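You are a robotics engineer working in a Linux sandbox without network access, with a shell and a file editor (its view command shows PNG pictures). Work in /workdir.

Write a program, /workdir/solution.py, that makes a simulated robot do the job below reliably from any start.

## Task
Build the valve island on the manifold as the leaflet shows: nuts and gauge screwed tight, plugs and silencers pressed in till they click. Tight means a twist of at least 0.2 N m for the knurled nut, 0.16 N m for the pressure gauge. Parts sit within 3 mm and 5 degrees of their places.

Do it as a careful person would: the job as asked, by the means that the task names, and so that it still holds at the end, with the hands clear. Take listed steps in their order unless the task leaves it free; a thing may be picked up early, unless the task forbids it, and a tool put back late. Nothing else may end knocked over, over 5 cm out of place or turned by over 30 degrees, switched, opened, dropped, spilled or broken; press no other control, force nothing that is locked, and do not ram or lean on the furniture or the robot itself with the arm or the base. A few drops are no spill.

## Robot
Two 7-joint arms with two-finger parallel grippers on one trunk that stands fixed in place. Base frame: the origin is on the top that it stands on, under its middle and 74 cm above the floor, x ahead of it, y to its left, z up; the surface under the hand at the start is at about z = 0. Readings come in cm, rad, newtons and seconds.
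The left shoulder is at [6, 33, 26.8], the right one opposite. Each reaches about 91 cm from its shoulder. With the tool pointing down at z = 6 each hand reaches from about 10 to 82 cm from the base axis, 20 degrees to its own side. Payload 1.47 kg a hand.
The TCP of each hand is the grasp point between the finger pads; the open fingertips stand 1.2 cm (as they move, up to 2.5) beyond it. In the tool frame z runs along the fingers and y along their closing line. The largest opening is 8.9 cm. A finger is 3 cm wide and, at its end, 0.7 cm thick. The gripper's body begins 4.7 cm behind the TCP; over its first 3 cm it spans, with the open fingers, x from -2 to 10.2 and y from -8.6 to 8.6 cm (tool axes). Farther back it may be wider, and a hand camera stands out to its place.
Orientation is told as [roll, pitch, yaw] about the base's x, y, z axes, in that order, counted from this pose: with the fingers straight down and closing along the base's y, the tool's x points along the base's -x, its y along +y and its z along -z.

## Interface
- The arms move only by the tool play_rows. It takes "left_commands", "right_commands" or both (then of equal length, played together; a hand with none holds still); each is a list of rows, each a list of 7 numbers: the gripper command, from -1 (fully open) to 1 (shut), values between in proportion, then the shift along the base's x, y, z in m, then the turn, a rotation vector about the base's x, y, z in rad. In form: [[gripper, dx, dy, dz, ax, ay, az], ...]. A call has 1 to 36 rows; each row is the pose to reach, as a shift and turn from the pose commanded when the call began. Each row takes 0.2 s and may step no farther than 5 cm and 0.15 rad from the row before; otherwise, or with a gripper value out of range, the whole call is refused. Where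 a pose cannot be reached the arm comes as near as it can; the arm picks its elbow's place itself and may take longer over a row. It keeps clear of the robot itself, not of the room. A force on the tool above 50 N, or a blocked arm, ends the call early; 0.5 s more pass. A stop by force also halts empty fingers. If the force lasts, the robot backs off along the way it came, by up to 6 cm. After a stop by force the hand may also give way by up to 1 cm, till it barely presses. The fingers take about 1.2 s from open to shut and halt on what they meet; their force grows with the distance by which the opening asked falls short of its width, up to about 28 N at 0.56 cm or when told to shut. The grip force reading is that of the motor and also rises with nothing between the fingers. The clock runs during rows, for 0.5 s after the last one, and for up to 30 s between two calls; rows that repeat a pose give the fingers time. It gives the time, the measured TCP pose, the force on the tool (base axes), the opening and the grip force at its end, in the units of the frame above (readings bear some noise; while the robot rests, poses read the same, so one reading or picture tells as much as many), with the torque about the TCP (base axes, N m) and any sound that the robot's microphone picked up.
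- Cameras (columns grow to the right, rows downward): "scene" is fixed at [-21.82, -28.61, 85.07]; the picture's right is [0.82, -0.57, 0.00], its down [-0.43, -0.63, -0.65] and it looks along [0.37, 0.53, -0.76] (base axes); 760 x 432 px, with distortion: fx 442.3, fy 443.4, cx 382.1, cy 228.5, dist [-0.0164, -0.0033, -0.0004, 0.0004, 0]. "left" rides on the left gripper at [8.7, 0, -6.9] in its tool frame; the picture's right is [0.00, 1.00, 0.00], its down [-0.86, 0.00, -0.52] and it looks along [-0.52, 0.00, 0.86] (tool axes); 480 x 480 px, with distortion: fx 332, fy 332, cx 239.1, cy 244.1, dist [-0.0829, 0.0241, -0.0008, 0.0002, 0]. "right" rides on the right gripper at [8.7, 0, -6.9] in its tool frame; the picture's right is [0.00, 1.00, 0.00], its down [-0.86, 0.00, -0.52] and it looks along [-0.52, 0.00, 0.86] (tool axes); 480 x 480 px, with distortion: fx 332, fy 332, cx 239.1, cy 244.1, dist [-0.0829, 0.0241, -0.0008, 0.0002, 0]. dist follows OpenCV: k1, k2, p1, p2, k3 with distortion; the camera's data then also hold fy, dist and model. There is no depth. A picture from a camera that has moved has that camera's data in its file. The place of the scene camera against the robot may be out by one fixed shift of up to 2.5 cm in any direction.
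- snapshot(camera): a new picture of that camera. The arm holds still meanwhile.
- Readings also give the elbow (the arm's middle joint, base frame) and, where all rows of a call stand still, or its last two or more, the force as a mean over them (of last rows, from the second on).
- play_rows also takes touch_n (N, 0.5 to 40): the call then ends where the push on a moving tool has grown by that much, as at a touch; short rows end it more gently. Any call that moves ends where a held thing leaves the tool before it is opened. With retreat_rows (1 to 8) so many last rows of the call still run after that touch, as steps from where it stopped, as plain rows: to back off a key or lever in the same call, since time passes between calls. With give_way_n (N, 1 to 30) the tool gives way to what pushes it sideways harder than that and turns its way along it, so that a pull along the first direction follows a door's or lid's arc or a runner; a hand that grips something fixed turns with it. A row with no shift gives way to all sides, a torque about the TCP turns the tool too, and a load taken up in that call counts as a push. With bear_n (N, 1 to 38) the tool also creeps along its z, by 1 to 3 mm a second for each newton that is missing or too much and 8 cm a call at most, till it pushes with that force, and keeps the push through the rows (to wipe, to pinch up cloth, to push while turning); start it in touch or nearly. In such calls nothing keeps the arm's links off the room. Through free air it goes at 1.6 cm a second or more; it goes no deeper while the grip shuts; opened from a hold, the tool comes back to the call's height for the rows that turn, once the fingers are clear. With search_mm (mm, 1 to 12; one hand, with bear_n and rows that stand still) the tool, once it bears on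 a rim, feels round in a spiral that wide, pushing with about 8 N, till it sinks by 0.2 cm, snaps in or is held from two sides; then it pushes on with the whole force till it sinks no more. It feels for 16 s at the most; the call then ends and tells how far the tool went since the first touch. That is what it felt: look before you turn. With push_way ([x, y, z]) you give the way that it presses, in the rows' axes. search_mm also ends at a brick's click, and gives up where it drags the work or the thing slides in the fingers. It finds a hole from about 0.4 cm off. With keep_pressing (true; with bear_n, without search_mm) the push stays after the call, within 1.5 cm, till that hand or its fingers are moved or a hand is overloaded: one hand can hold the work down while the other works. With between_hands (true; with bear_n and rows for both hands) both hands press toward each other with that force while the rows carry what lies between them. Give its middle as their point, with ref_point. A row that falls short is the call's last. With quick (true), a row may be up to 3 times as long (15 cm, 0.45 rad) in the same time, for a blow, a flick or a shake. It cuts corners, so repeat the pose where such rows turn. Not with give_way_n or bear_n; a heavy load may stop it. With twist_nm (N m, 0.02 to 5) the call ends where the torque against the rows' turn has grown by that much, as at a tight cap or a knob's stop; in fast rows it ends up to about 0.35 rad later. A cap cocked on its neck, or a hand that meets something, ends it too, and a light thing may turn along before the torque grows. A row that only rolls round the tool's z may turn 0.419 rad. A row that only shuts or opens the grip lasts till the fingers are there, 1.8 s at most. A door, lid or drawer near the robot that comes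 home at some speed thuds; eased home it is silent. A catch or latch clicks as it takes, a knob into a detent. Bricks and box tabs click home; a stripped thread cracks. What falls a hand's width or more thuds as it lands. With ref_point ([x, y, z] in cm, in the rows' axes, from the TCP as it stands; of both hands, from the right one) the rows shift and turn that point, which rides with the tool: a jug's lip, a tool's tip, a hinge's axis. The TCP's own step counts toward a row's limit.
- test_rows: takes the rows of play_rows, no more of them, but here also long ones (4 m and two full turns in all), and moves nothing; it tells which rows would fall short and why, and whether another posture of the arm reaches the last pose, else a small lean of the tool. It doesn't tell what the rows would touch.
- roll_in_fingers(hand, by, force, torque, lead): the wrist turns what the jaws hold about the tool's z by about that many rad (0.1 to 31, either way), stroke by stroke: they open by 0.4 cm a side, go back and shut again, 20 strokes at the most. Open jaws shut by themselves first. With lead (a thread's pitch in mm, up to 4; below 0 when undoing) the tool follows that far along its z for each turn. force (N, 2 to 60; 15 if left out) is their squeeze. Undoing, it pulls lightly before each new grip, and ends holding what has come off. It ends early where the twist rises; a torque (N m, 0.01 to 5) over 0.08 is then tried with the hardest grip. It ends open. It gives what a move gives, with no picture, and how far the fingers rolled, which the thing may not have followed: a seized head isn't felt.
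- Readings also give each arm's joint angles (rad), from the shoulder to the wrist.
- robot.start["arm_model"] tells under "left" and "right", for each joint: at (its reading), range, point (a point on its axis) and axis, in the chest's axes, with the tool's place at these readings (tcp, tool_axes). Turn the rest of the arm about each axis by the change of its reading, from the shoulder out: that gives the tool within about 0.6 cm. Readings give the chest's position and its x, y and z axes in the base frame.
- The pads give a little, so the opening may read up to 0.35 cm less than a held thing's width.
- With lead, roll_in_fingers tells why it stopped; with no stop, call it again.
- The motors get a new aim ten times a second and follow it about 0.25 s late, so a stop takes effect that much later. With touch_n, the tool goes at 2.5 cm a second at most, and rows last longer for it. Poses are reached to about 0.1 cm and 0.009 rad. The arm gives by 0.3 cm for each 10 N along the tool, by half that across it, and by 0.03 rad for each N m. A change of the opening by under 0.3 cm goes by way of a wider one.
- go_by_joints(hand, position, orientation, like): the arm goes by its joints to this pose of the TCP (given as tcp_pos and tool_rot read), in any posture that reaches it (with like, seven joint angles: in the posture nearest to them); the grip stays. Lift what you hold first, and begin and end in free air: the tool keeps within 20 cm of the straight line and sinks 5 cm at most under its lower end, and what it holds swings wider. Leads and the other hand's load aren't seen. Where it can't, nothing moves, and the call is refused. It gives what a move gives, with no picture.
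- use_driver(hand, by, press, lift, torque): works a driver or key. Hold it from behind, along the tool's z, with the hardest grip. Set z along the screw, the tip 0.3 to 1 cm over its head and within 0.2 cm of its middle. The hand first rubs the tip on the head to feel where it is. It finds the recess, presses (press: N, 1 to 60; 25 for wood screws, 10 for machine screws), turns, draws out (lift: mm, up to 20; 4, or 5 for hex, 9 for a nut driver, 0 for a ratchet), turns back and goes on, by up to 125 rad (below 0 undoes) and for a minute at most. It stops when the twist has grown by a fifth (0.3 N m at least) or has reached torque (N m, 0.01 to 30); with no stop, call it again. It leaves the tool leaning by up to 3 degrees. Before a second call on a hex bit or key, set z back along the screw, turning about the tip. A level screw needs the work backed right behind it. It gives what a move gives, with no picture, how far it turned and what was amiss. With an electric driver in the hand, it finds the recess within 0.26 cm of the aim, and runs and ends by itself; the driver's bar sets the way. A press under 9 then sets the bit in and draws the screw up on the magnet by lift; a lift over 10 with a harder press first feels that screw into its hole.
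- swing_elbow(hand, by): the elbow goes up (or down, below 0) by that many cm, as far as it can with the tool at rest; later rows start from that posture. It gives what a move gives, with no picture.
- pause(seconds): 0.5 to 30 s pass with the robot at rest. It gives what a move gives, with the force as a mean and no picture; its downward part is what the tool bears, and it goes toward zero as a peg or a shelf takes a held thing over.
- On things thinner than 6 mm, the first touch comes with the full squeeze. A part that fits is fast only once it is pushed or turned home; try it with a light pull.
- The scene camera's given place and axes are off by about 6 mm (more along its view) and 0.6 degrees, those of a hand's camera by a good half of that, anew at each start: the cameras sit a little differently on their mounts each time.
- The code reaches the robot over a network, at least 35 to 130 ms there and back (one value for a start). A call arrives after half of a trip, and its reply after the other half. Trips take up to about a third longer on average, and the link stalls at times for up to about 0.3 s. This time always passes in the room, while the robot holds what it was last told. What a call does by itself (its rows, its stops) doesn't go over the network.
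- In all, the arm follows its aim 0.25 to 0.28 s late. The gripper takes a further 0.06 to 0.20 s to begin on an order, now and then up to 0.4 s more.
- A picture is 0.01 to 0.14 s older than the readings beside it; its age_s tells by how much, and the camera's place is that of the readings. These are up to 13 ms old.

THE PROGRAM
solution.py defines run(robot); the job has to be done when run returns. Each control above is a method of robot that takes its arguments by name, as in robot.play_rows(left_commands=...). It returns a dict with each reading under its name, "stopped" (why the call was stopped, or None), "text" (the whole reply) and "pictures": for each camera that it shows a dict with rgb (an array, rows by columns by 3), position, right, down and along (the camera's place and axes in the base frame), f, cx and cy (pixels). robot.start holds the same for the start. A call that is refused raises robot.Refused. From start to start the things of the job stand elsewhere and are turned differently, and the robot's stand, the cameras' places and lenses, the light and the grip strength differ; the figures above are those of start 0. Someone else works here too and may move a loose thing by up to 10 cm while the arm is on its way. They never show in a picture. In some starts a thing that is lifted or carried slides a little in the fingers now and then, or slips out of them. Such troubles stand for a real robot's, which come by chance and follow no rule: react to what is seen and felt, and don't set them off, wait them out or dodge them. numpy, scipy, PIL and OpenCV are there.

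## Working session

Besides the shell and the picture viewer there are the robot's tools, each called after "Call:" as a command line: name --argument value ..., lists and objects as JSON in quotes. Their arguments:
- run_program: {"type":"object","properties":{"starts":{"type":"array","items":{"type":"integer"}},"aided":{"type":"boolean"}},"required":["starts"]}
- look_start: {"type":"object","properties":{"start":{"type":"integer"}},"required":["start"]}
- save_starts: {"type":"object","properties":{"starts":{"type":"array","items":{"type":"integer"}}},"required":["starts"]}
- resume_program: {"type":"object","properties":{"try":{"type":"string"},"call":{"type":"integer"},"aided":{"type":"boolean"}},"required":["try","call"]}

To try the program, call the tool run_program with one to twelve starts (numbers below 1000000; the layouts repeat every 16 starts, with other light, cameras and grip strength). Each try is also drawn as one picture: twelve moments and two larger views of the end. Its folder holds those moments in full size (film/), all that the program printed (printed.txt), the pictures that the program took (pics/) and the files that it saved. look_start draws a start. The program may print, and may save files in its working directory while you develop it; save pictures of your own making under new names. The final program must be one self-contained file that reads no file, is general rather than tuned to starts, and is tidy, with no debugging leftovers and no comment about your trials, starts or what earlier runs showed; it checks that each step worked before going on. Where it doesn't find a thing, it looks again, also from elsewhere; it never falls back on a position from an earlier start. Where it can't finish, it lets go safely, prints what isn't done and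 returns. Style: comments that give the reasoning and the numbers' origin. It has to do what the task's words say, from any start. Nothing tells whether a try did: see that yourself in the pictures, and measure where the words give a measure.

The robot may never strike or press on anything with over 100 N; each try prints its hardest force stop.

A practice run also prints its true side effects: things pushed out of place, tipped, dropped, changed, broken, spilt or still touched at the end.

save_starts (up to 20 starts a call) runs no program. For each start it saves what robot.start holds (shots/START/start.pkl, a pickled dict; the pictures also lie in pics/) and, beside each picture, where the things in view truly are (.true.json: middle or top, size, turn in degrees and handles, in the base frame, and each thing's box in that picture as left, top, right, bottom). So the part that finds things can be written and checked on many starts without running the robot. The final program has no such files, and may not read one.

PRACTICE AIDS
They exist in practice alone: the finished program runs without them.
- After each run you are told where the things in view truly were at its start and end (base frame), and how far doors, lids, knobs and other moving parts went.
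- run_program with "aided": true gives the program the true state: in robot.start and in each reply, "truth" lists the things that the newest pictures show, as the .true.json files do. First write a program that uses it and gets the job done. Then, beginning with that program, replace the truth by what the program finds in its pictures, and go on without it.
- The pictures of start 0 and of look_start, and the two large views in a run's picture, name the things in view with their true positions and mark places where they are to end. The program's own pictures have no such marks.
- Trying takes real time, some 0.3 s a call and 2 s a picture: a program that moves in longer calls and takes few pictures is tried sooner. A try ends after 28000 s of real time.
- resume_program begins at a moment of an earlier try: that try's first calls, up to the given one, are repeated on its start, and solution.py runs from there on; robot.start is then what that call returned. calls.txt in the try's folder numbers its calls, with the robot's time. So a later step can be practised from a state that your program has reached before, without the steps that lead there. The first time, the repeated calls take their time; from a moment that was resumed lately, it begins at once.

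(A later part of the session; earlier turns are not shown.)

```bash
cd /workdir/dev; wc -l src/*
```

```text
   19 src/00_head.py
   19 src/05_debug.py
  151 src/10_geometry.py
  178 src/20_arm.py
  115 src/30_picture.py
   52 src/32_colours.py
  151 src/33_shapes.py
   57 src/35_kinds.py
   91 src/36_manifold.py
   62 src/38_edges.py
  157 src/39_match.py
  122 src/40_room.py
  271 src/50_motion.py
  120 src/60_survey.py
 1565 total
```

```bash
cd /workdir/dev; cat src/00_head* src/05_debug* src/10_geometry* src/20_arm*
```

```text
"""Builds the valve island that the leaflet shows."""
import functools
import itertools
import math
import re

import cv2
import numpy as np
from scipy import ndimage
from scipy.optimize import least_squares
from scipy.sparse import csgraph
from scipy.spatial import cKDTree
from scipy.spatial.transform import Rotation


class Trouble(Exception):
    """A step did not work out. Whoever catches this looks again and tries another way."""


import pickle, time, os, traceback
np.set_printoptions(precision=2, suppress=True, linewidth=200)
_LOG = [None]; _N = [0]; _T = [0.0]; _VERBOSE = False
def log(*a):
    if _LOG[0] is None: _LOG[0] = open('log.txt', 'w')
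    _LOG[0].write('%6.1f ' % _T[0] + ' '.join(('%.2f' % v) if isinstance(v, (float, np.floating)) else str(v) for v in a) + '\n'); _LOG[0].flush()
def log_reply(hand, what):
    L = hand.cell.reply; h = hand.name; _T[0] = L['time']
    extra = [l for l in L['text'].split('\n') if not l.startswith(('time', 'left_', 'right_', 'chest', 'left joints', 'right joints', 'head pan', 'stopped', 'truth'))]
    log('    ', h[0], what, L[h + '_tcp_pos'], 'err', hand.pose[:3, 3] - hand.aim[:3, 3], 'F', L[h + '_ft_force'], 'Tz', L[h + '_torque'][2], 'op', L[h + '_opening'], L[h + '_grip_force'], 'q3,7', L[h + '_joint angles'][2], L[h + '_joint angles'][6], (L['stopped'] or '')[:110], str(extra)[:300] if extra else '')
def log_picture(cell, name, reply, why, picture):
    d = {k: v for k, v in cell.reply.items() if k not in ('text', 'pictures', 'arm_model')}
    p = dict(reply['pictures'][name]); p['rgb'] = cv2.imencode('.png', p['rgb'])[1]
    d.update(truth=reply.get('truth'), pic=p, cam=name, why=why, pose=picture.pose, load=[h.load for h in cell.hands])
    pickle.dump(d, open('p%03d_%s.pkl' % (_N[0], why.replace(' ', '_')), 'wb')); log('   picture', _N[0], name, why); picture.number = _N[0]; picture.truth = reply.get('truth'); _N[0] += 1
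def log_pose(T):
    return '%s yaw %.1f tilt %.1f' % (T[:3, 3], math.degrees(yaw_of(T)), math.degrees(tilt_of(T)))


# --------------------------------------------------------------------------------------
# Poses are 4 x 4 matrices, lengths are in cm and angles in rad.
# --------------------------------------------------------------------------------------
X, Y, Z = np.eye(3)
FINGERS_DOWN = np.diag([-1.0, 1.0, -1.0, 1.0])  # the tool at roll = pitch = yaw = 0


def turn(axis, angle):
    """Pose (or a stack of them) that turns about a unit axis through the origin."""
    angle = np.asarray(angle, float)[..., None, None]
    x, y, z = axis
    k = np.array([[0, -z, y, 0], [z, 0, -x, 0], [-y, x, 0, 0], [0, 0, 0, 0]], float)
    return np.eye(4) + np.sin(angle) * k + (1 - np.cos(angle)) * (k @ k)


def shift(vector):
    """Pose (or a stack of them) that shifts by a vector."""
    vector = np.asarray(vector, float)
    pose = np.tile(np.eye(4), vector.shape[:-1] + (1, 1))
    pose[..., :3, 3] = vector
    return pose


def turn_by(rotation_vector):
    angle = np.linalg.norm(rotation_vector)
    return turn(np.asarray(rotation_vector) / angle, angle) if angle > 1e-12 else np.eye(4)


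def turn_about(point, rotation_vector):
    return shift(point) @ turn_by(rotation_vector) @ shift(-np.asarray(point, float))


def flat(x, y, z=0.0, yaw=0.0):
    """Pose of something that stands upright."""
    return shift((x, y, z)) @ turn(Z, yaw)


def frame(x_axis, y_axis, z_axis, origin=(0, 0, 0)):
    pose = shift(origin)
    pose[:3, :3] = np.column_stack([x_axis, y_axis, z_axis])
    return pose


def pointing(z_axis, origin=(0, 0, 0)):
    """Some pose whose z axis lies along the given direction."""
    z_axis = unit(z_axis)
    x_axis = unit(np.cross(Y if abs(z_axis[1]) < 0.9 else X, z_axis))
    return frame(x_axis, np.cross(z_axis, x_axis), z_axis, origin)


def inverse(pose):
    return np.linalg.inv(pose)


def apply(pose, points):
    """Points (n x 3, or one) taken through a pose or through each of a stack of poses."""
    points = np.asarray(points, float)
    if points.ndim == 1:
        return pose[..., :3, :3] @ points + pose[..., :3, 3]
    return points @ np.swapaxes(pose[..., :3, :3], -1, -2) + pose[..., None, :3, 3]


def unit(vector):
    vector = np.asarray(vector, float)
    return vector / np.maximum(np.linalg.norm(vector, axis=-1, keepdims=True), 1e-12)


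def wrap(angle):
    return (angle + math.pi) % (2 * math.pi) - math.pi


def yaw_of(pose):
    return math.atan2(pose[1, 0], pose[0, 0])


def tilt_of(pose):
    """Angle between a pose's z axis and the vertical."""
    return np.arccos(np.clip(pose[..., 2, 2], -1, 1))


def lean_of(tool):
    """Angle between the fingers and straight down."""
    return math.pi - tilt_of(tool)


def difference(goal, pose):
    """Shift and rotation vector (base axes) that take a pose to the goal."""
    spin = Rotation.from_matrix(goal[..., :3, :3] @ np.swapaxes(pose[..., :3, :3], -1, -2))
    return goal[..., :3, 3] - pose[..., :3, 3], spin.as_rotvec()


def moved(pose, by=(0, 0, 0), spin=(0, 0, 0)):
    """The pose shifted, and turned about its own origin, both in base axes."""
    return shift(by) @ turn_about(pose[:3, 3], spin) @ pose


def tool_pose(position, roll=0.0, pitch=0.0, yaw=0.0):
    """Pose of the tool from its position and orientation as the robot tells them."""
    return shift(position) @ turn(Z, yaw) @ turn(Y, pitch) @ turn(X, roll) @ FINGERS_DOWN


class Solid:
    """Something to keep clear of: a box or an upright cylinder, and the gap that it is owed."""

    def __init__(self, pose, half, gap, cylinder=False):
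        self.pose, self.half, self.gap, self.cylinder = pose, np.array(half, float), gap, cylinder
        self.to_own = inverse(pose)
        extent = np.abs(pose[:3, :3]) @ self.half + gap
        self.low, self.high = pose[:3, 3] - extent, pose[:3, 3] + extent

    @classmethod
    def between(cls, low, high, gap, pose=np.eye(4), cylinder=False):
        low, high = np.array(low, float), np.array(high, float)
        return cls(pose @ shift((low + high) / 2), (high - low) / 2, gap, cylinder)

    @classmethod
    def capsule(cls, a, b, radius):
        a, b = np.array(a, float), np.array(b, float)
        return cls(pointing(b - a, (a + b) / 2), (0, 0, np.linalg.norm(b - a) / 2), radius)

    def distance(self, points):
        """How far the points are outside the solid and its gap; below 0 within."""
        own = np.abs(apply(self.to_own, points))
        x, y, z = (own[..., i] - self.half[i] for i in range(3))
        if self.cylinder:
            x, y = np.hypot(own[..., 0], own[..., 1]) - self.half[0], -np.inf
        outside = np.sqrt(np.maximum(x, 0) ** 2 + np.maximum(y, 0) ** 2 + np.maximum(z, 0) ** 2)
        return outside + np.minimum(np.maximum(np.maximum(x, y), z), 0) - self.gap


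AMPLE = 3.0  # more clearance than this makes no difference to a choice


def clearance(centres, radii, solids):
    """Least distance from each of n sets of balls (n x m x 3) to the solids, AMPLE at most."""
    least = np.full(len(centres), AMPLE)
    reach = radii[:, None] + AMPLE
    low, high = centres.min(0) - reach, centres.max(0) + reach
    for solid in solids:
        near = ((high > solid.low) & (low < solid.high)).all(1)
        if near.any():
            least = np.minimum(least, (solid.distance(centres[:, near]) - radii[near]).min(1))
    return least


def balls_along(a, b, radius):
    """Rows [x, y, z, radius] of balls that fill a capsule to within a seventh of its radius."""
    count = math.ceil(np.linalg.norm(np.subtract(b, a)) / radius) + 1
    return np.column_stack([np.linspace(a, b, count), np.full(count, radius)])


# --------------------------------------------------------------------------------------
# The robot's shape and kinematics. Sizes not given with the task are measured off pictures.
# --------------------------------------------------------------------------------------
FULL_OPENING = 8.9

# Capsules round the right arm's links with all joints at 0, from the arm's foot:
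# (joints before the link, one end, other end, radius). The left arm is its mirror image.
LINKS = (
    (0, (0, 0, 0), (0, 0, 15), 5.2), (1, (0, 0, 15), (0, 0, 26.7), 5.0),
    (2, (0, 0, 26.7), (0, 7.5, 26.7), 5.0), (2, (0, 7.5, 26.7), (0, 7.5, 38), 5.0),
    (2, (0, 7.5, 38), (0, 0, 38), 5.0), (2, (0, 0, 38), (0, 0, 45), 4.8),
    (3, (0, 0, 45), (0, 0, 50), 4.6), (3, (0, 0, 50), (5.25, 0, 56), 4.6),
    (4, (5.25, 0, 56), (5.25, -7.5, 56), 4.6), (4, (5.25, -7.5, 56), (-2.5, -7.5, 63), 4.6),
    (4, (-2.5, -7.5, 63), (-2.5, 0, 63), 4.6), (4, (-2.5, 0, 63), (-2.5, 0, 74), 4.6),
    (5, (-2.5, 0, 74), (-2.5, -6, 82), 3.8), (5, (-2.5, -6, 82), (-2.5, -6, 90.3), 3.8),
    (6, (-2.5, -6, 90.3), (-2.5, 2, 90.3), 4.5), (6, (-2.5, 1, 90.3), (-10.1, 0, 90), 4.5),
    (6, (-10.1, 0, 88.5), (-10.1, 0, 97), 4.5), (7, (-10.1, 0, 97), (-10.1, 0, 102), 4.2),
)
ROBOT_GAP = 1.2  # the robot itself stops about 1 cm short of its own body

# Foot, neck, bracket and pole of the mast between the arms, and the arms' foot plates and cables.
FIXED_BODY = [
    Solid.between((-5, -5, 0), (5, 5, 4), 0.9, cylinder=True),
    Solid.between((-3.6, -3.6, 4), (3.6, 3.6, 8.5), 0.9, cylinder=True),
    Solid.between((-11, -2.8, 8.4), (7.4, 2.8, 10.7), 0.5),
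    Solid.capsule((-0.3, 0, 10.6), (-21, 0, 80), 1.7 + ROBOT_GAP),
] + [solid for y in (-33, 33) for solid in (
    Solid.between((-0.4, y - 6.4, 0), (12.4, y + 6.4, 1.0), 0.6, cylinder=True),
    Solid.between((-5, y - 3, 0), (2, y + 3, 5), ROBOT_GAP))]


MAST_BALLS = np.vstack([
    balls_along((0, 0, 1), (0, 0, 3), 5.0), balls_along((0, 0, 4), (0, 0, 8), 3.8),
    balls_along((-10, 0, 9.5), (5, 0, 9.5), 3.3), balls_along((-0.3, 0, 10.6), (-21, 0, 80), 2.4)])
FOOT_BALLS = np.array([(6 + 4.6 * math.cos(a), y + 4.6 * math.sin(a), 0.5, 2.0)
                       for a in np.arange(16) * math.pi / 8 for y in (-33, 33)]
                      + [(x, y, 3, 3.0) for x in (-3, 0) for y in (-33, 33)])


def fingertip(opening):
    """How far the fingertips stand beyond the TCP: they swing on 5.5 cm links."""
    return math.sqrt(5.5 ** 2 - (opening / 2 - 0.82) ** 2) - 2.98


@functools.lru_cache(maxsize=None)
def hand_balls(opening):
    """Balls that fill the gripper and its camera, in the tool's frame."""
    tip, pad = fingertip(opening), opening / 2
    hinge = (0, min(pad + 4.4, 7.9), tip - 7.1)
    finger = np.vstack([
        balls_along((-1.15, pad + 0.35, tip - 0.35), (1.15, pad + 0.35, tip - 0.35), 0.38),
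        *(balls_along((x, pad + 0.35, tip - 0.8), (x, pad + 0.35, tip - 3.6), 0.42)
          for x in (-1.15, 1.15)),
        balls_along((0, pad + 0.7, tip - 1.5), (0, pad + 0.9, tip - 4.2), 0.85),
        balls_along((0, pad + 1.6, tip - 4.9), hinge, 0.85),
        balls_along(hinge, (0, 4, -8.5), 1.0),
        [(0, 2.6, -7.4, 2.7), (0, 1.5, -10.5, 3.8), (0, 1.5, -14, 3.8), (-4, 1, -9.9, 2.0)]])
    middle = [(0, 0, -7.4, 2.7), (8.9, 0, -8.2, 2.2), (6, 0, -10.3, 1.5), (0, 5, -16.5, 1.6)]
    return np.vstack([finger, finger * (1, -1, 1, 1), middle])


# A few large balls round the same gripper do for keeping it off the robot's own arms.
HAND_HULL = np.array([(0, 0, -1, 3.5), (0, 4.5, -5.5, 3.2), (0, -4.5, -5.5, 3.2), (0, 0, -10, 5.4),
                      (8.9, 0, -8.2, 3.2)])

# Ways of holding the arm, in order of preference: (third joint, wrist turned over). With the
# third joint at 0 the arm lies in one upright plane, which takes the least room.
POSTURES = ((0.0, False), (0.6, False), (-0.6, False), (0.5, True), (-0.5, True),
            (1.2, False), (-1.2, False))


class Kinematics:
    """One arm's joints and links, for whole stacks of poses at a time."""

    def __init__(self, start, name):
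        model = start["arm_model"][name]
        chest = frame(*start["chest axes"], start["chest position"])
        self.limits = np.array(model["range"]) + (0.06, -0.06)
        self.points = apply(chest, model["point"])
        self.axes = unit(np.array(model["axis"]) @ chest[:3, :3].T)
        tool = chest @ frame(*model["tool_axes"], model["tcp"])
        tool[:3, :3] = Rotation.from_matrix(tool[:3, :3]).as_matrix()

        # The model is given at the present readings: turn it back to all joints at 0.
        back = self.links(-np.array([model["at"]]))[:, 0]
        self.axes = np.array([pose[:3, :3] @ axis for pose, axis in zip(back, self.axes)])
        self.points = np.array([apply(pose, point) for pose, point in zip(back, self.points)])
        self.tool = back[7] @ tool
        self.foot = self.points[0] * (1, 1, 0)
        self.side = np.sign(self.foot[1])
        mirror = (1, -self.side, 1)
        self.capsules = [(link, self.foot + np.multiply(a, mirror),
                          self.foot + np.multiply(b, mirror), radius)
                         for link, a, b, radius in LINKS]
        balls = [(link, ball) for link, a, b, radius in self.capsules
                 for ball in balls_along(a, b, radius)]
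        balls += [(8, (*apply(self.tool, ball[:3]), ball[3])) for ball in HAND_HULL]
        self.ball_link = np.array([link for link, _ in balls])
        self.ball = np.array([ball for _, ball in balls])

    def links(self, joints):
        """For n sets of joint angles, how each of the 8 links has moved (8 x n x 4 x 4)."""
        poses = [np.tile(np.eye(4), (len(joints), 1, 1))]
        for point, axis, angle in zip(self.points, self.axes, joints.T):
            own = turn(axis, angle)
            own[:, :3, 3] = point - own[:, :3, :3] @ point
            poses.append(poses[-1] @ own)
        return np.array(poses)

    def forward(self, joints):
        return self.links(np.atleast_2d(joints))[7] @ self.tool

    def solve(self, goals, posture=POSTURES[0], seed=None):
        """Joint angles for a stack of tool poses, by damped Newton steps; and which are valid."""
        third, turned_over = posture
        if seed is None:
            wrist = apply(goals, (0, 0, -24)) - self.foot
            joints = np.tile([0, -0.2, third, 2.2, 0, 1.1, 0], (len(goals), 1))
            joints[:, 0] = np.arctan2(wrist[:, 1], wrist[:, 0]) * self.axes[0, 2] - third
            if turned_over:
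                joints[:, 4:6] = (math.copysign(2.7, -third), -1.0)
            own = inverse(self.forward(joints)) @ goals
            joints[:, 6] = np.arctan2(own[:, 1, 0] - own[:, 0, 1], own[:, 0, 0] + own[:, 1, 1])
            joints[:, 6] *= np.sign(self.axes[6] @ self.tool[:3, 2])
        else:
            joints = np.array(np.broadcast_to(seed, (len(goals), 7)))
        free = [0, 1, 3, 4, 5, 6]
        lever = 20.0  # cm per rad, to weigh turns against shifts
        open_ = np.arange(len(goals))
        for _ in range(25):
            links = self.links(joints[open_])
            tools = links[7] @ self.tool
            by, spin = difference(goals[open_], tools)
            error = np.hstack([by, lever * spin])
            axes = np.stack([links[i][:, :3, :3] @ self.axes[i] for i in free], 1)
            points = np.stack([apply(links[i], self.points[i]) for i in free], 1)
            rates = np.concatenate([np.cross(axes, tools[:, None, :3, 3] - points), lever * axes], 2)
            step = np.linalg.solve(rates @ rates.transpose(0, 2, 1) + 0.3 * np.eye(6),
                                   rates @ error[..., None])[..., 0]
            step *= np.minimum(1, 0.5 / np.maximum(np.abs(step).max(1, keepdims=True), 1e-9))
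            joints[np.ix_(open_, free)] += step
            open_ = open_[np.abs(error).max(1) > 0.005]
            if not len(open_):
                break
        middle = self.limits.mean(1)
        joints = middle + wrap(joints - middle)
        valid = ((joints > self.limits[:, 0]) & (joints < self.limits[:, 1])).all(1)
        valid &= joints[:, 3] > 0.75  # the elbow is straight at 0.4 and goes soft and slow near it
        valid[open_] = False
        return joints, valid

    def centres(self, joints):
        """Where the balls that fill the links are, for n sets of joint angles (n x m x 3)."""
        links = self.links(joints)
        return np.concatenate([apply(links[min(link, 7)], self.ball[self.ball_link == link, :3])
                               for link in range(9)], 1)

    def clearance(self, joints, solids):
        """Least distance of the links from the solids, and of the wrist and hand from the arm."""
        centres = self.centres(joints)
        radii, link = self.ball[:, 3], self.ball_link
        moving = (link >= 2) & (link <= 7)
        least = clearance(centres[:, moving], radii[moving], solids)
        for inner, outer in ((link <= 2, link >= 6), ((link == 3) | (link == 4), link == 8)):
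            apart = np.linalg.norm(centres[:, inner, None] - centres[:, None, outer], axis=-1)
            apart -= radii[inner, None] + radii[outer] + 0.3
            least = np.minimum(least, apart.min((1, 2)))
        return least

    def solids(self, joints):
        """The arm at these joint angles, as the other arm has to see it."""
        links = self.links(np.array([joints]))[:, 0]
        solids = [Solid.capsule(apply(links[link], a), apply(links[link], b), radius + ROBOT_GAP)
                  for link, a, b, radius in self.capsules]
        return solids + [Solid(links[7] @ self.tool @ shift(ball[:3]), (0, 0, 0), ball[3] + 2.5)
                         for ball in HAND_HULL]
```

```bash
cd /workdir/dev; cat src/30_picture* src/32_colours* src/33_shapes* src/35_kinds*
```

```text
# --------------------------------------------------------------------------------------
# Pictures
# --------------------------------------------------------------------------------------
# Logarithms of red, green and blue to lightness, yellowness and greenness.
OPPONENTS = np.array([[1 / 3, 1, -0.5], [1 / 3, 0, 1], [1 / 3, -1, -0.5]], np.float32)

# The corners of a solid that just encloses the ball of radius 1.
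BALL = 1.13 * unit([corner for corner in itertools.product((-1, 0, 1), repeat=3) if any(corner)])


def camera_pose(data):
    pose = frame(data["right"], data["down"], data["along"], data["position"])
    pose[:3, :3] = Rotation.from_matrix(pose[:3, :3]).as_matrix()
    return pose


def sample(image, pixels):
    """An image's values between its pixels."""
    pixels = np.asarray(pixels, np.float32)
    rows = pixels if pixels.ndim == 3 else pixels.reshape(1, -1, 2)
    values = cv2.remap(image, rows, None, cv2.INTER_LINEAR, borderMode=cv2.BORDER_REPLICATE)
    return values.reshape(pixels.shape[:-1] + image.shape[2:])


class Picture:
    """A hand camera's picture with its pose and lens, and the pixels that the robot leaves clear."""

    def __init__(self, data, tool, mount):
        self.rgb, self.tool, self.pose = data["rgb"], tool, tool @ mount
        self.focal = np.array([data["f"], data.get("fy", data["f"])])
        self.centre = np.array([data["cx"], data["cy"]])
        self.distortion = np.array(data.get("dist", np.zeros(5)), float)
        self.clear = np.zeros(self.rgb.shape[:2], np.uint8)
        self.clear[2:-30, 2:-2] = 1  # the gripper's body shows in the last rows
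        # In logarithms a contrast is the same in light and in shade; the 20 keeps grain down.
        self.tones = np.log(self.rgb.astype(np.float32) + 20)

    @property
    def eye(self):
        return self.pose[:3, 3]

    def project(self, points):
        """Pixels of points in the base frame; far outside the picture for those behind it."""
        own = (np.asarray(points) - self.eye) @ self.pose[:3, :3]
        depth = np.maximum(own[..., 2], 1e-3)
        x, y = own[..., 0] / depth, own[..., 1] / depth
        r2 = np.minimum(x * x + y * y, 2.0)  # the lens formula folds back beyond the picture
        k1, k2, p1, p2, k3 = self.distortion
        radial = 1 + r2 * (k1 + r2 * (k2 + r2 * k3))
        bent = np.stack([x * radial + 2 * p1 * x * y + p2 * (r2 + 2 * x * x),
                         y * radial + 2 * p2 * x * y + p1 * (r2 + 2 * y * y)], -1)
        return np.clip(self.centre + self.focal * bent, -2e4, 2e4)

    def on_level(self, pixels, height):
        """Where the rays through these pixels meet a level plane."""
        pixels = np.asarray(pixels, float)
        lens = np.array([[self.focal[0], 0, self.centre[0]], [0, self.focal[1], self.centre[1]],
                         [0, 0, 1]])
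        straight = cv2.undistortPoints(pixels.reshape(-1, 1, 2), lens, self.distortion)[:, 0]
        rays = np.column_stack([straight, np.ones(len(straight))]) @ self.pose[:3, :3].T
        points = self.eye + rays * ((height - self.eye[2]) / np.minimum(rays[:, 2:], -1e-3))
        return points.reshape(pixels.shape[:-1] + (3,))

    def ground(self):
        """For each fourth pixel, the point of the table's plane that it looks at."""
        height, width = self.clear.shape
        return self.on_level(np.dstack(np.meshgrid(np.arange(2, width, 4), np.arange(2, height, 4))), 0)

    def level_view(self, low, high, height, step):
        """Pixels that show a grid (x down, y across) on a level plane, and the grid's points."""
        x, y = np.meshgrid(*(np.arange(a, b, step) for a, b in zip(low, high)), indexing="ij")
        points = np.stack([x, y, np.full_like(x, height)], -1).astype(np.float32)
        return self.project(points), points

    def shows(self, pixels):
        return sample(self.clear, pixels) > 0

    def scale_at(self, point):
        """Pixels to the cm at a point."""
        return self.focal[0] / max((point - self.eye) @ self.pose[:3, 2], 1.0)

    def hide(self, balls):
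        """Marks the pixels behind some balls (rows of x, y, z and radius) as not clear."""
        corners = balls[:, None, :3] + balls[:, None, 3:] * BALL
        depths = (corners - self.eye) @ self.pose[:3, 2]
        for outline, depth in zip(self.project(corners), depths):
            if (depth > 1.0).sum() > 13:
                hull = cv2.convexHull(np.round(outline[depth > 1.0]).astype(np.int32))
                cv2.fillConvexPoly(self.clear, hull, 0)

    def balance(self, expected, last):
        """Takes all colours relative to the table's nearby, which rids them of the camera's
        cast and exposure and of broad shadows, and rates them as each material.

        `expected` tells what each pixel should show. Returns the table's colour; where too
        little of it shows, that is the `last` one of this camera.
        """
        colours = cv2.GaussianBlur(self.tones, (0, 0), 0.7) @ OPPONENTS
        on_table, on_plate = ((expected == MATERIAL[name]) & (self.clear > 0) for name in ("table", "plate"))
        table = last
        if on_table.mean() > 0.04 or last is None:
            # The table is the yellowest of the broad surfaces: close in on it from that side.
            chosen = colours[on_table if on_table.any() else ~on_table][::16]
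            table = chosen[np.argsort(chosen[:, 1])[int(0.7 * len(chosen))]]
            for _ in range(4):
                table = np.median(chosen[np.abs(chosen - table)[:, 1] < 0.07], 0)
        self.colours = colours - local_colour(colours, on_table, table)
        self.costs = np.dstack([material_cost(self.colours, name) for name in MATERIALS])
        self.costs[..., MATERIAL["table"]] = ground_cost(self.colours)
        if on_plate.sum() > 400:  # a nut is often only a little lighter than the plate next to it
            plate = local_colour(colours, on_plate, np.median(colours[on_plate], 0))
            self.costs[..., MATERIAL["plate"]] = ground_cost(colours - plate)
        return table


# Lightness, yellowness and greenness of each material against the table: (mean, spread).
MATERIALS = {
    "table": ((0.0, 0.0, 0.0), (0.10, 0.018, 0.012)),
    "paper": ((0.2, -0.13, -0.04), (0.22, 0.035, 0.02)),
    "plate": ((-0.4, -0.28, -0.03), (0.2, 0.04, 0.02)),
    "metal": ((0.22, -0.185, -0.033), (0.3, 0.06, 0.028)),
    "steel": ((-0.6, -0.23, -0.03), (0.28, 0.045, 0.018)),
    "white": ((0.22, -0.138, -0.03), (0.28, 0.028, 0.02)),
    "label": ((-0.25, -0.08, -0.005), (0.28, 0.04, 0.013)),
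    "grey": ((-0.08, -0.16, -0.02), (0.33, 0.055, 0.017)),
    "black": ((-0.58, -0.15, -0.037), (0.28, 0.065, 0.018)),
    "hole": ((-1.0, -0.2, -0.07), (0.24, 0.3, 0.05)),
    "gold": ((-0.15, 0.56, 0.155), (0.32, 0.18, 0.07)),
    "brass": ((-0.3, 0.16, 0.04), (0.42, 0.14, 0.04)),
    "blue": ((-0.35, -0.82, -0.02), (0.3, 0.29, 0.045)),
    "navy": ((-0.5, -0.36, -0.06), (0.25, 0.18, 0.025)),
    "orange": ((0.0, 0.5, -0.02), (0.18, 0.3, 0.055)),
}
SHADE = ((-0.35, -0.015, 0.0), (0.25, 0.025, 0.015))
# Glossy parts turn pale where they mirror a lamp.
GLARE = {"gold": ((0.3, 0.15, 0.02), (0.15, 0.15, 0.05)), "black": ((0.0, -0.17, -0.04), (0.2, 0.04, 0.015))}
MATERIAL = {name: index for index, name in enumerate(MATERIALS)}
UNKNOWN = len(MATERIALS)


def colour_cost(colours, mean, spread):
    """Minus the log likelihood of each colour, with long tails."""
    off = (colours - np.float32(mean)) / np.float32(spread)
    return 4 * np.log1p(np.einsum("...i,...i", off, off) / 8) + float(np.log(spread).sum())


def ground_cost(colours):
    """The same for an even surface that the colours are relative to, in light or in shade."""
    return np.minimum(colour_cost(colours, *MATERIALS["table"]), colour_cost(colours, *SHADE) + 0.5)


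def material_cost(colours, name):
    cost = colour_cost(colours, *MATERIALS[name])
    return np.minimum(cost, colour_cost(colours, *GLARE[name]) + 2) if name in GLARE else cost


def local_colour(colours, likely, usual):
    """How the colour of a broad surface drifts over the picture, from where it likely shows."""
    small, likely = colours[2::4, 2::4], likely[2::4, 2::4]
    nearby = np.broadcast_to(usual, small.shape)
    for spread in ((0.6, 0.04, 0.04), (0.3, 0.03, 0.03)):
        weight = likely * np.exp(-0.5 * (((small - nearby) / spread) ** 2).sum(-1))
        total = cv2.GaussianBlur(np.dstack([weight[..., None] * (small - usual), weight]), (0, 0), 6)
        nearby = usual + total[..., :3] / (total[..., 3:] + 0.01)
    return cv2.resize(nearby.astype(np.float32), colours.shape[1::-1])


# --------------------------------------------------------------------------------------
# What the things look like. All sizes are measured off close, calibrated pictures.
# --------------------------------------------------------------------------------------
class Prism:
    """A convex piece of a thing: a polygon drawn out along the z axis of a pose."""

    def __init__(self, material, pose, polygon, length, rounding=0.0):
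        self.material, self.length, self.rounding = material, length, rounding
        self.base, self.axis = pose[:3, 3], pose[:3, 2]
        bottom = apply(pose, np.column_stack([polygon, np.zeros(len(polygon))]))
        top = bottom + length * self.axis
        self.corners = np.vstack([bottom, top])
        self.round = len(polygon) > 8
        along = np.roll(bottom, -1, 0) - bottom
        sides = unit(np.cross(along, self.axis))
        # An edge: its start, its run, the normals of its two faces, and whether it is sharp.
        self.edges = []
        for low, high, run, side, last in zip(bottom, top, along, sides, np.roll(sides, 1, 0)):
            self.edges.append((high, run, self.axis, side if length else self.axis, True))
            if length:
                self.edges.append((low, run, -self.axis, side, True))
                self.edges.append((low, high - low, last, side, not self.round))


def rod(material, base, axis, length, diameter, sides=28, rounding=0.0):
    angles = 2 * math.pi * np.arange(sides) / sides
    polygon = diameter / 2 * np.column_stack([np.cos(angles), np.sin(angles)])
    return Prism(material, pointing(axis, base), polygon, length, rounding)


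def block(material, base, axis, length, width, depth, rounding=0.0):
    polygon = np.array([(-1, -1), (1, -1), (1, 1), (-1, 1)]) * (width / 2, depth / 2)
    return Prism(material, pointing(axis, base), polygon, length, rounding)


class Shape:
    """A body, and pieces or flat marks that stand on its faces or on one another."""

    def __init__(self, *prisms, spacing=0.25):
        self.prisms = prisms
        self.materials = np.array([MATERIAL[prism.material] for prism in prisms])
        self.marks = np.array([not prism.length and np.ptp(prism.corners, axis=0).max() < 1.5
                               for prism in prisms])
        self.corners = np.vstack([prism.corners for prism in prisms])
        # About the most that each material can show of itself, in cm2.
        self.areas = np.bincount(self.materials, [np.sort(np.ptp(prism.corners, axis=0))[1:].prod()
                                                  * (1.4 if prism.length else 0.8) for prism in prisms], UNKNOWN)
        self.middle = (self.corners.min(0) + self.corners.max(0)) / 2
        self.radius = np.linalg.norm(self.corners - self.middle, axis=1).max()
        rows = []
        for index, prism in enumerate(prisms):
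            for start, run, one, other, sharp in prism.edges:
                length = np.linalg.norm(run)
                count = math.ceil(length / spacing)
                for part in (np.arange(count) + 0.5) / count:
                    rows.append((start + part * run, run / length, one, other, sharp,
                                 prism.rounding, length / count, index))
        (self.points, self.runs, self.normals, self.other_normals, self.sharp, self.roundings,
         self.lengths, self.owners) = (np.array(column) for column in zip(*rows))
        # A large thing may reach behind the camera, so its outline needs points all along.
        outlines = [np.vstack([prism.corners, self.points[(self.owners == index) & (self.radius > 10)]])
                    for index, prism in enumerate(prisms)]
        self.outlines, self.first = np.vstack(outlines), np.cumsum([0] + [len(o) for o in outlines])

    def order(self, eye):
        """The prisms from back to front, for an eye given in the shape's own frame."""
        rest = range(1, len(self.prisms))
        front = [i for i in rest if (eye - self.prisms[i].base) @ self.prisms[i].axis > 0]
        return [i for i in reversed(rest) if i not in front and self.prisms[i].length] + [0] + front

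    def paint(self, canvas, pose, picture, values, corner=(0, 0), scale=1.0):
        """Paints each prism's value where it shows. The canvas may be a scaled cut-out."""
        points = apply(pose, self.outlines)
        ahead = (points - picture.eye) @ picture.pose[:3, 2] > 0.5
        pixels = np.round((picture.project(points) - corner) * scale * 8).astype(np.int32)
        for i in self.order(apply(inverse(pose), picture.eye)):
            own = slice(*self.first[i:i + 2])
            if ahead[own].any():
                cv2.fillConvexPoly(canvas, cv2.convexHull(pixels[own][ahead[own]]), int(values[i]), shift=3)

    def edges(self, pose, picture):
        """Points on the edges that the picture should show, their directions and lengths."""
        eye = apply(inverse(pose), picture.eye)
        sight = unit(eye - self.points)
        one, other = ((normals * sight).sum(1) > 0 for normals in (self.normals, self.other_normals))
        outline = one != other
        # A rounded edge shows where the sight grazes it, or else halfway round.
        corner = self.normals + self.other_normals
        corner /= (corner * self.normals).sum(1, keepdims=True)
        grazed = unit(np.cross(self.runs, sight))
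        grazed *= np.sign((grazed * corner).sum(1, keepdims=True))
        outward = np.where(outline[:, None], grazed, unit(corner))
        points = apply(pose, self.points + self.roundings[:, None] * (outward - corner))
        order = self.order(eye)
        depth = np.zeros(len(self.prisms), int)
        depth[order] = 1 + np.arange(len(order))
        canvas = np.zeros_like(picture.clear)
        self.paint(canvas, pose, picture, depth)
        pixels = picture.project(points)
        keep = (outline | (one & self.sharp)) & picture.shows(pixels)
        keep &= sample(canvas, np.round(pixels)) <= depth[self.owners]
        return points[keep], self.runs[keep] @ pose[:3, :3].T, self.lengths[keep]


# A part's frame: upright as it is fitted, the origin under its body, x away from the robot.
def valve_shape(colour):
    return Shape(block(colour, (0, 0, 0), Z, 2.98, 8.36, 2.56, rounding=0.07),
                 rod("hole", (2.4, 0, 2.98), Z, 0, 0.92), rod("hole", (2.4, 0, 0), -Z, 0, 0.92),
                 rod("grey", (0.4, 0, 2.98), Z, 0.42, 0.46),
                 *(rod("black", (-4.18, 0, z), -X, 0.46, 0.87) for z in (0.8, 2.2)))


COIL_SHAPE = Shape(block("black", (0, 0, 0), Z, 2.75, 7.58, 2.79),
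                   rod("hole", (2.2, 0, 2.75), Z, 0, 0.86), rod("hole", (2.2, 0, 0), -Z, 0, 0.86),
                   block("hole", (-2.4, 0, 2.75), Z, 0, 0.88, 1.27),
                   *(block("label", (1.0, y, 1.4), y * Y, 0, 1.0, 3.05) for y in (-1.4, 1.4)))
PLUG_SHAPE = Shape(block("grey", (0, 0, 0.78), Z, 2.39, 2.4, 2.2, rounding=0.19),
                   block("black", (0, 0, 0.78), -Z, 0.78, 0.75, 1.15),
                   rod("black", (-1.2, 0, 2.0), -X, 1.07, 1.39, sides=6),
                   rod("orange", (0, 0, 3.17), Z, 0, 0.58))
NUT_SHAPE = Shape(rod("steel", (0, 0, 0.5), Z, 1.1, 2.64), rod("metal", (0, 0, 0.5), -Z, 0, 2.64),
                  rod("steel", (0, 0, 0.5), -Z, 0.5, 1.6), rod("brass", (0, 0, 0), -Z, 0, 1.16),
                  *(rod(material, (0, 0, 1.6), Z, 0, diameter)
                    for material, diameter in (("metal", 2.64), ("brass", 1.16), ("brass", 0.82))))
SILENCER_SHAPE = Shape(rod("white", (0, 0, 1.73), Z, 2.45, 1.6), rod("white", (0, 0, 4.18), Z, 0.28, 1.34),
                       rod("navy", (0, 0, 1.73), -Z, 0.35, 1.6), rod("navy", (0, 0, 1.38), -Z, 1.38, 0.74))
GAUGE_SHAPE = Shape(rod("black", (0, 0, 1.92), Z, 1.96, 4.2, rounding=0.17),
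                    rod("white", (0, 0, 3.88), Z, 0, 3.88), rod("brass", (0, 0, 1.92), -Z, 0.72, 1.4),
                    rod("brass", (0, 0, 1.2), -Z, 1.2, 0.96))

MANIFOLD_TOP = 2.8
STATIONS = (8.4, 2.8, -2.8, -8.4)
STUD_X, STUD_TOP = 2.4, 9.8
PORTS = [(x, y) for y in STATIONS for x in (-1.2, 0, 1.2)]
SILENCER_HOLES = [(2.6, 14.8), (-2.6, 14.8)]
GAUGE_HOLE = (0, -15.0)


MANIFOLD_SHAPE = Shape(block("metal", (0, -0.2, 0), Z, MANIFOLD_TOP, 10.4, 35.6),
                       *(block("metal", (0, y - 0.2, 0.3), y * Y, 2.4, 0.6, 3.8) for y in (-17.8, 17.8)),
                       *(rod("steel", (STUD_X, y, MANIFOLD_TOP), Z, 7.0, 0.8) for y in STATIONS),
                       *(rod("steel", (x, y, MANIFOLD_TOP), Z, 0, 1.1)
                         for x, y in PORTS + SILENCER_HOLES + [GAUGE_HOLE]), spacing=1.0)
PLATE_TOP = 2.0
PLATE_SHAPE = Shape(block("black", (0, 0, 0), Z, PLATE_TOP, 19.0, 21.0),
                    block("plate", (0, 0, PLATE_TOP), Z, 0, 19.0, 21.0), spacing=1.0)
CARD = turn(Y, 0.52)  # the leaflet leans back from its lower edge
LEAFLET_SHAPE = Shape(Prism("paper", frame(X, Z, -Y, (0, 21.3, 0)),
                            np.array([(0, 0), (19.3, 0), 30.2 * CARD[::2, 2]]), 42.6), spacing=1.5)


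# --------------------------------------------------------------------------------------
# The parts
# --------------------------------------------------------------------------------------
def leaning(angle):
    """Which way is down, in its own frame, for a part that has tipped toward its x."""
    return math.sin(angle) * X - math.cos(angle) * Z


class Kind:
    """A kind of part: its looks, and the ways in which it can lie (upright first)."""

    def __init__(self, name, shape, count, downs, round_=False, contrast=1.0):
        self.name, self.shape, self.count, self.round = name, shape, count, round_
        self.contrast = contrast  # how well its colours stand out, as against the other kinds'
        self.rests = []
        for down in [-Z] + downs:
            pose = np.eye(4)
            pose[:3, :3] = Rotation.align_vectors([-Z], [down])[0].as_matrix()
            self.rests.append(shift((0, 0, -apply(pose, shape.corners)[:, 2].min())) @ pose)
        self.guesses = [turn(Z, self.yaws(rest, 24)) @ rest for rest in self.rests]

    def yaws(self, pose, count):
        """Turns about the vertical that make a difference to a part that lies like this."""
        return [0.0] if self.round and abs(pose[2, 2]) > 0.99 else np.arange(count) * math.tau / count

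    def solid(self, pose, gap):
        corners = self.shape.corners
        return Solid.between(corners.min(0), corners.max(0), gap, pose, cylinder=self.round)


BLUE_VALVE, GOLD_VALVE = (Kind(f"{colour} valve", valve_shape(colour), 2, [Y, -Y, X, leaning(-3.03)])
                          for colour in ("blue", "gold"))
COIL = Kind("coil", COIL_SHAPE, 4, [Y, -Y, X, -X, Z])
GAUGE = Kind("gauge", GAUGE_SHAPE, 1, [X, Z, leaning(0.92)], round_=True)
PLUG = Kind("plug", PLUG_SHAPE, 4, [X, Y, -Y, Z, -X, leaning(-0.63), leaning(0.75)])
SILENCER = Kind("silencer", SILENCER_SHAPE, 2, [X, Z], round_=True)
NUT = Kind("nut", NUT_SHAPE, 4, [X, Z], round_=True, contrast=0.3)
KINDS = (BLUE_VALVE, GOLD_VALVE, COIL, GAUGE, PLUG, SILENCER, NUT)


class Part:
    """A part where it was last seen or left."""

    def __init__(self, kind, pose, sharpness=0.0):
        self.kind, self.pose = kind, pose
        self.sharpness = sharpness  # pixels to the cm of the picture that the pose comes from
        self.fitted = False

    @property
    def middle(self):
        return apply(self.pose, self.kind.shape.middle)

    def solid(self):
        """A pose is good to about three pixels."""
        return self.kind.solid(self.pose, 0.15 if self.fitted else min(3 / max(self.sharpness, 1), 0.6))
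```

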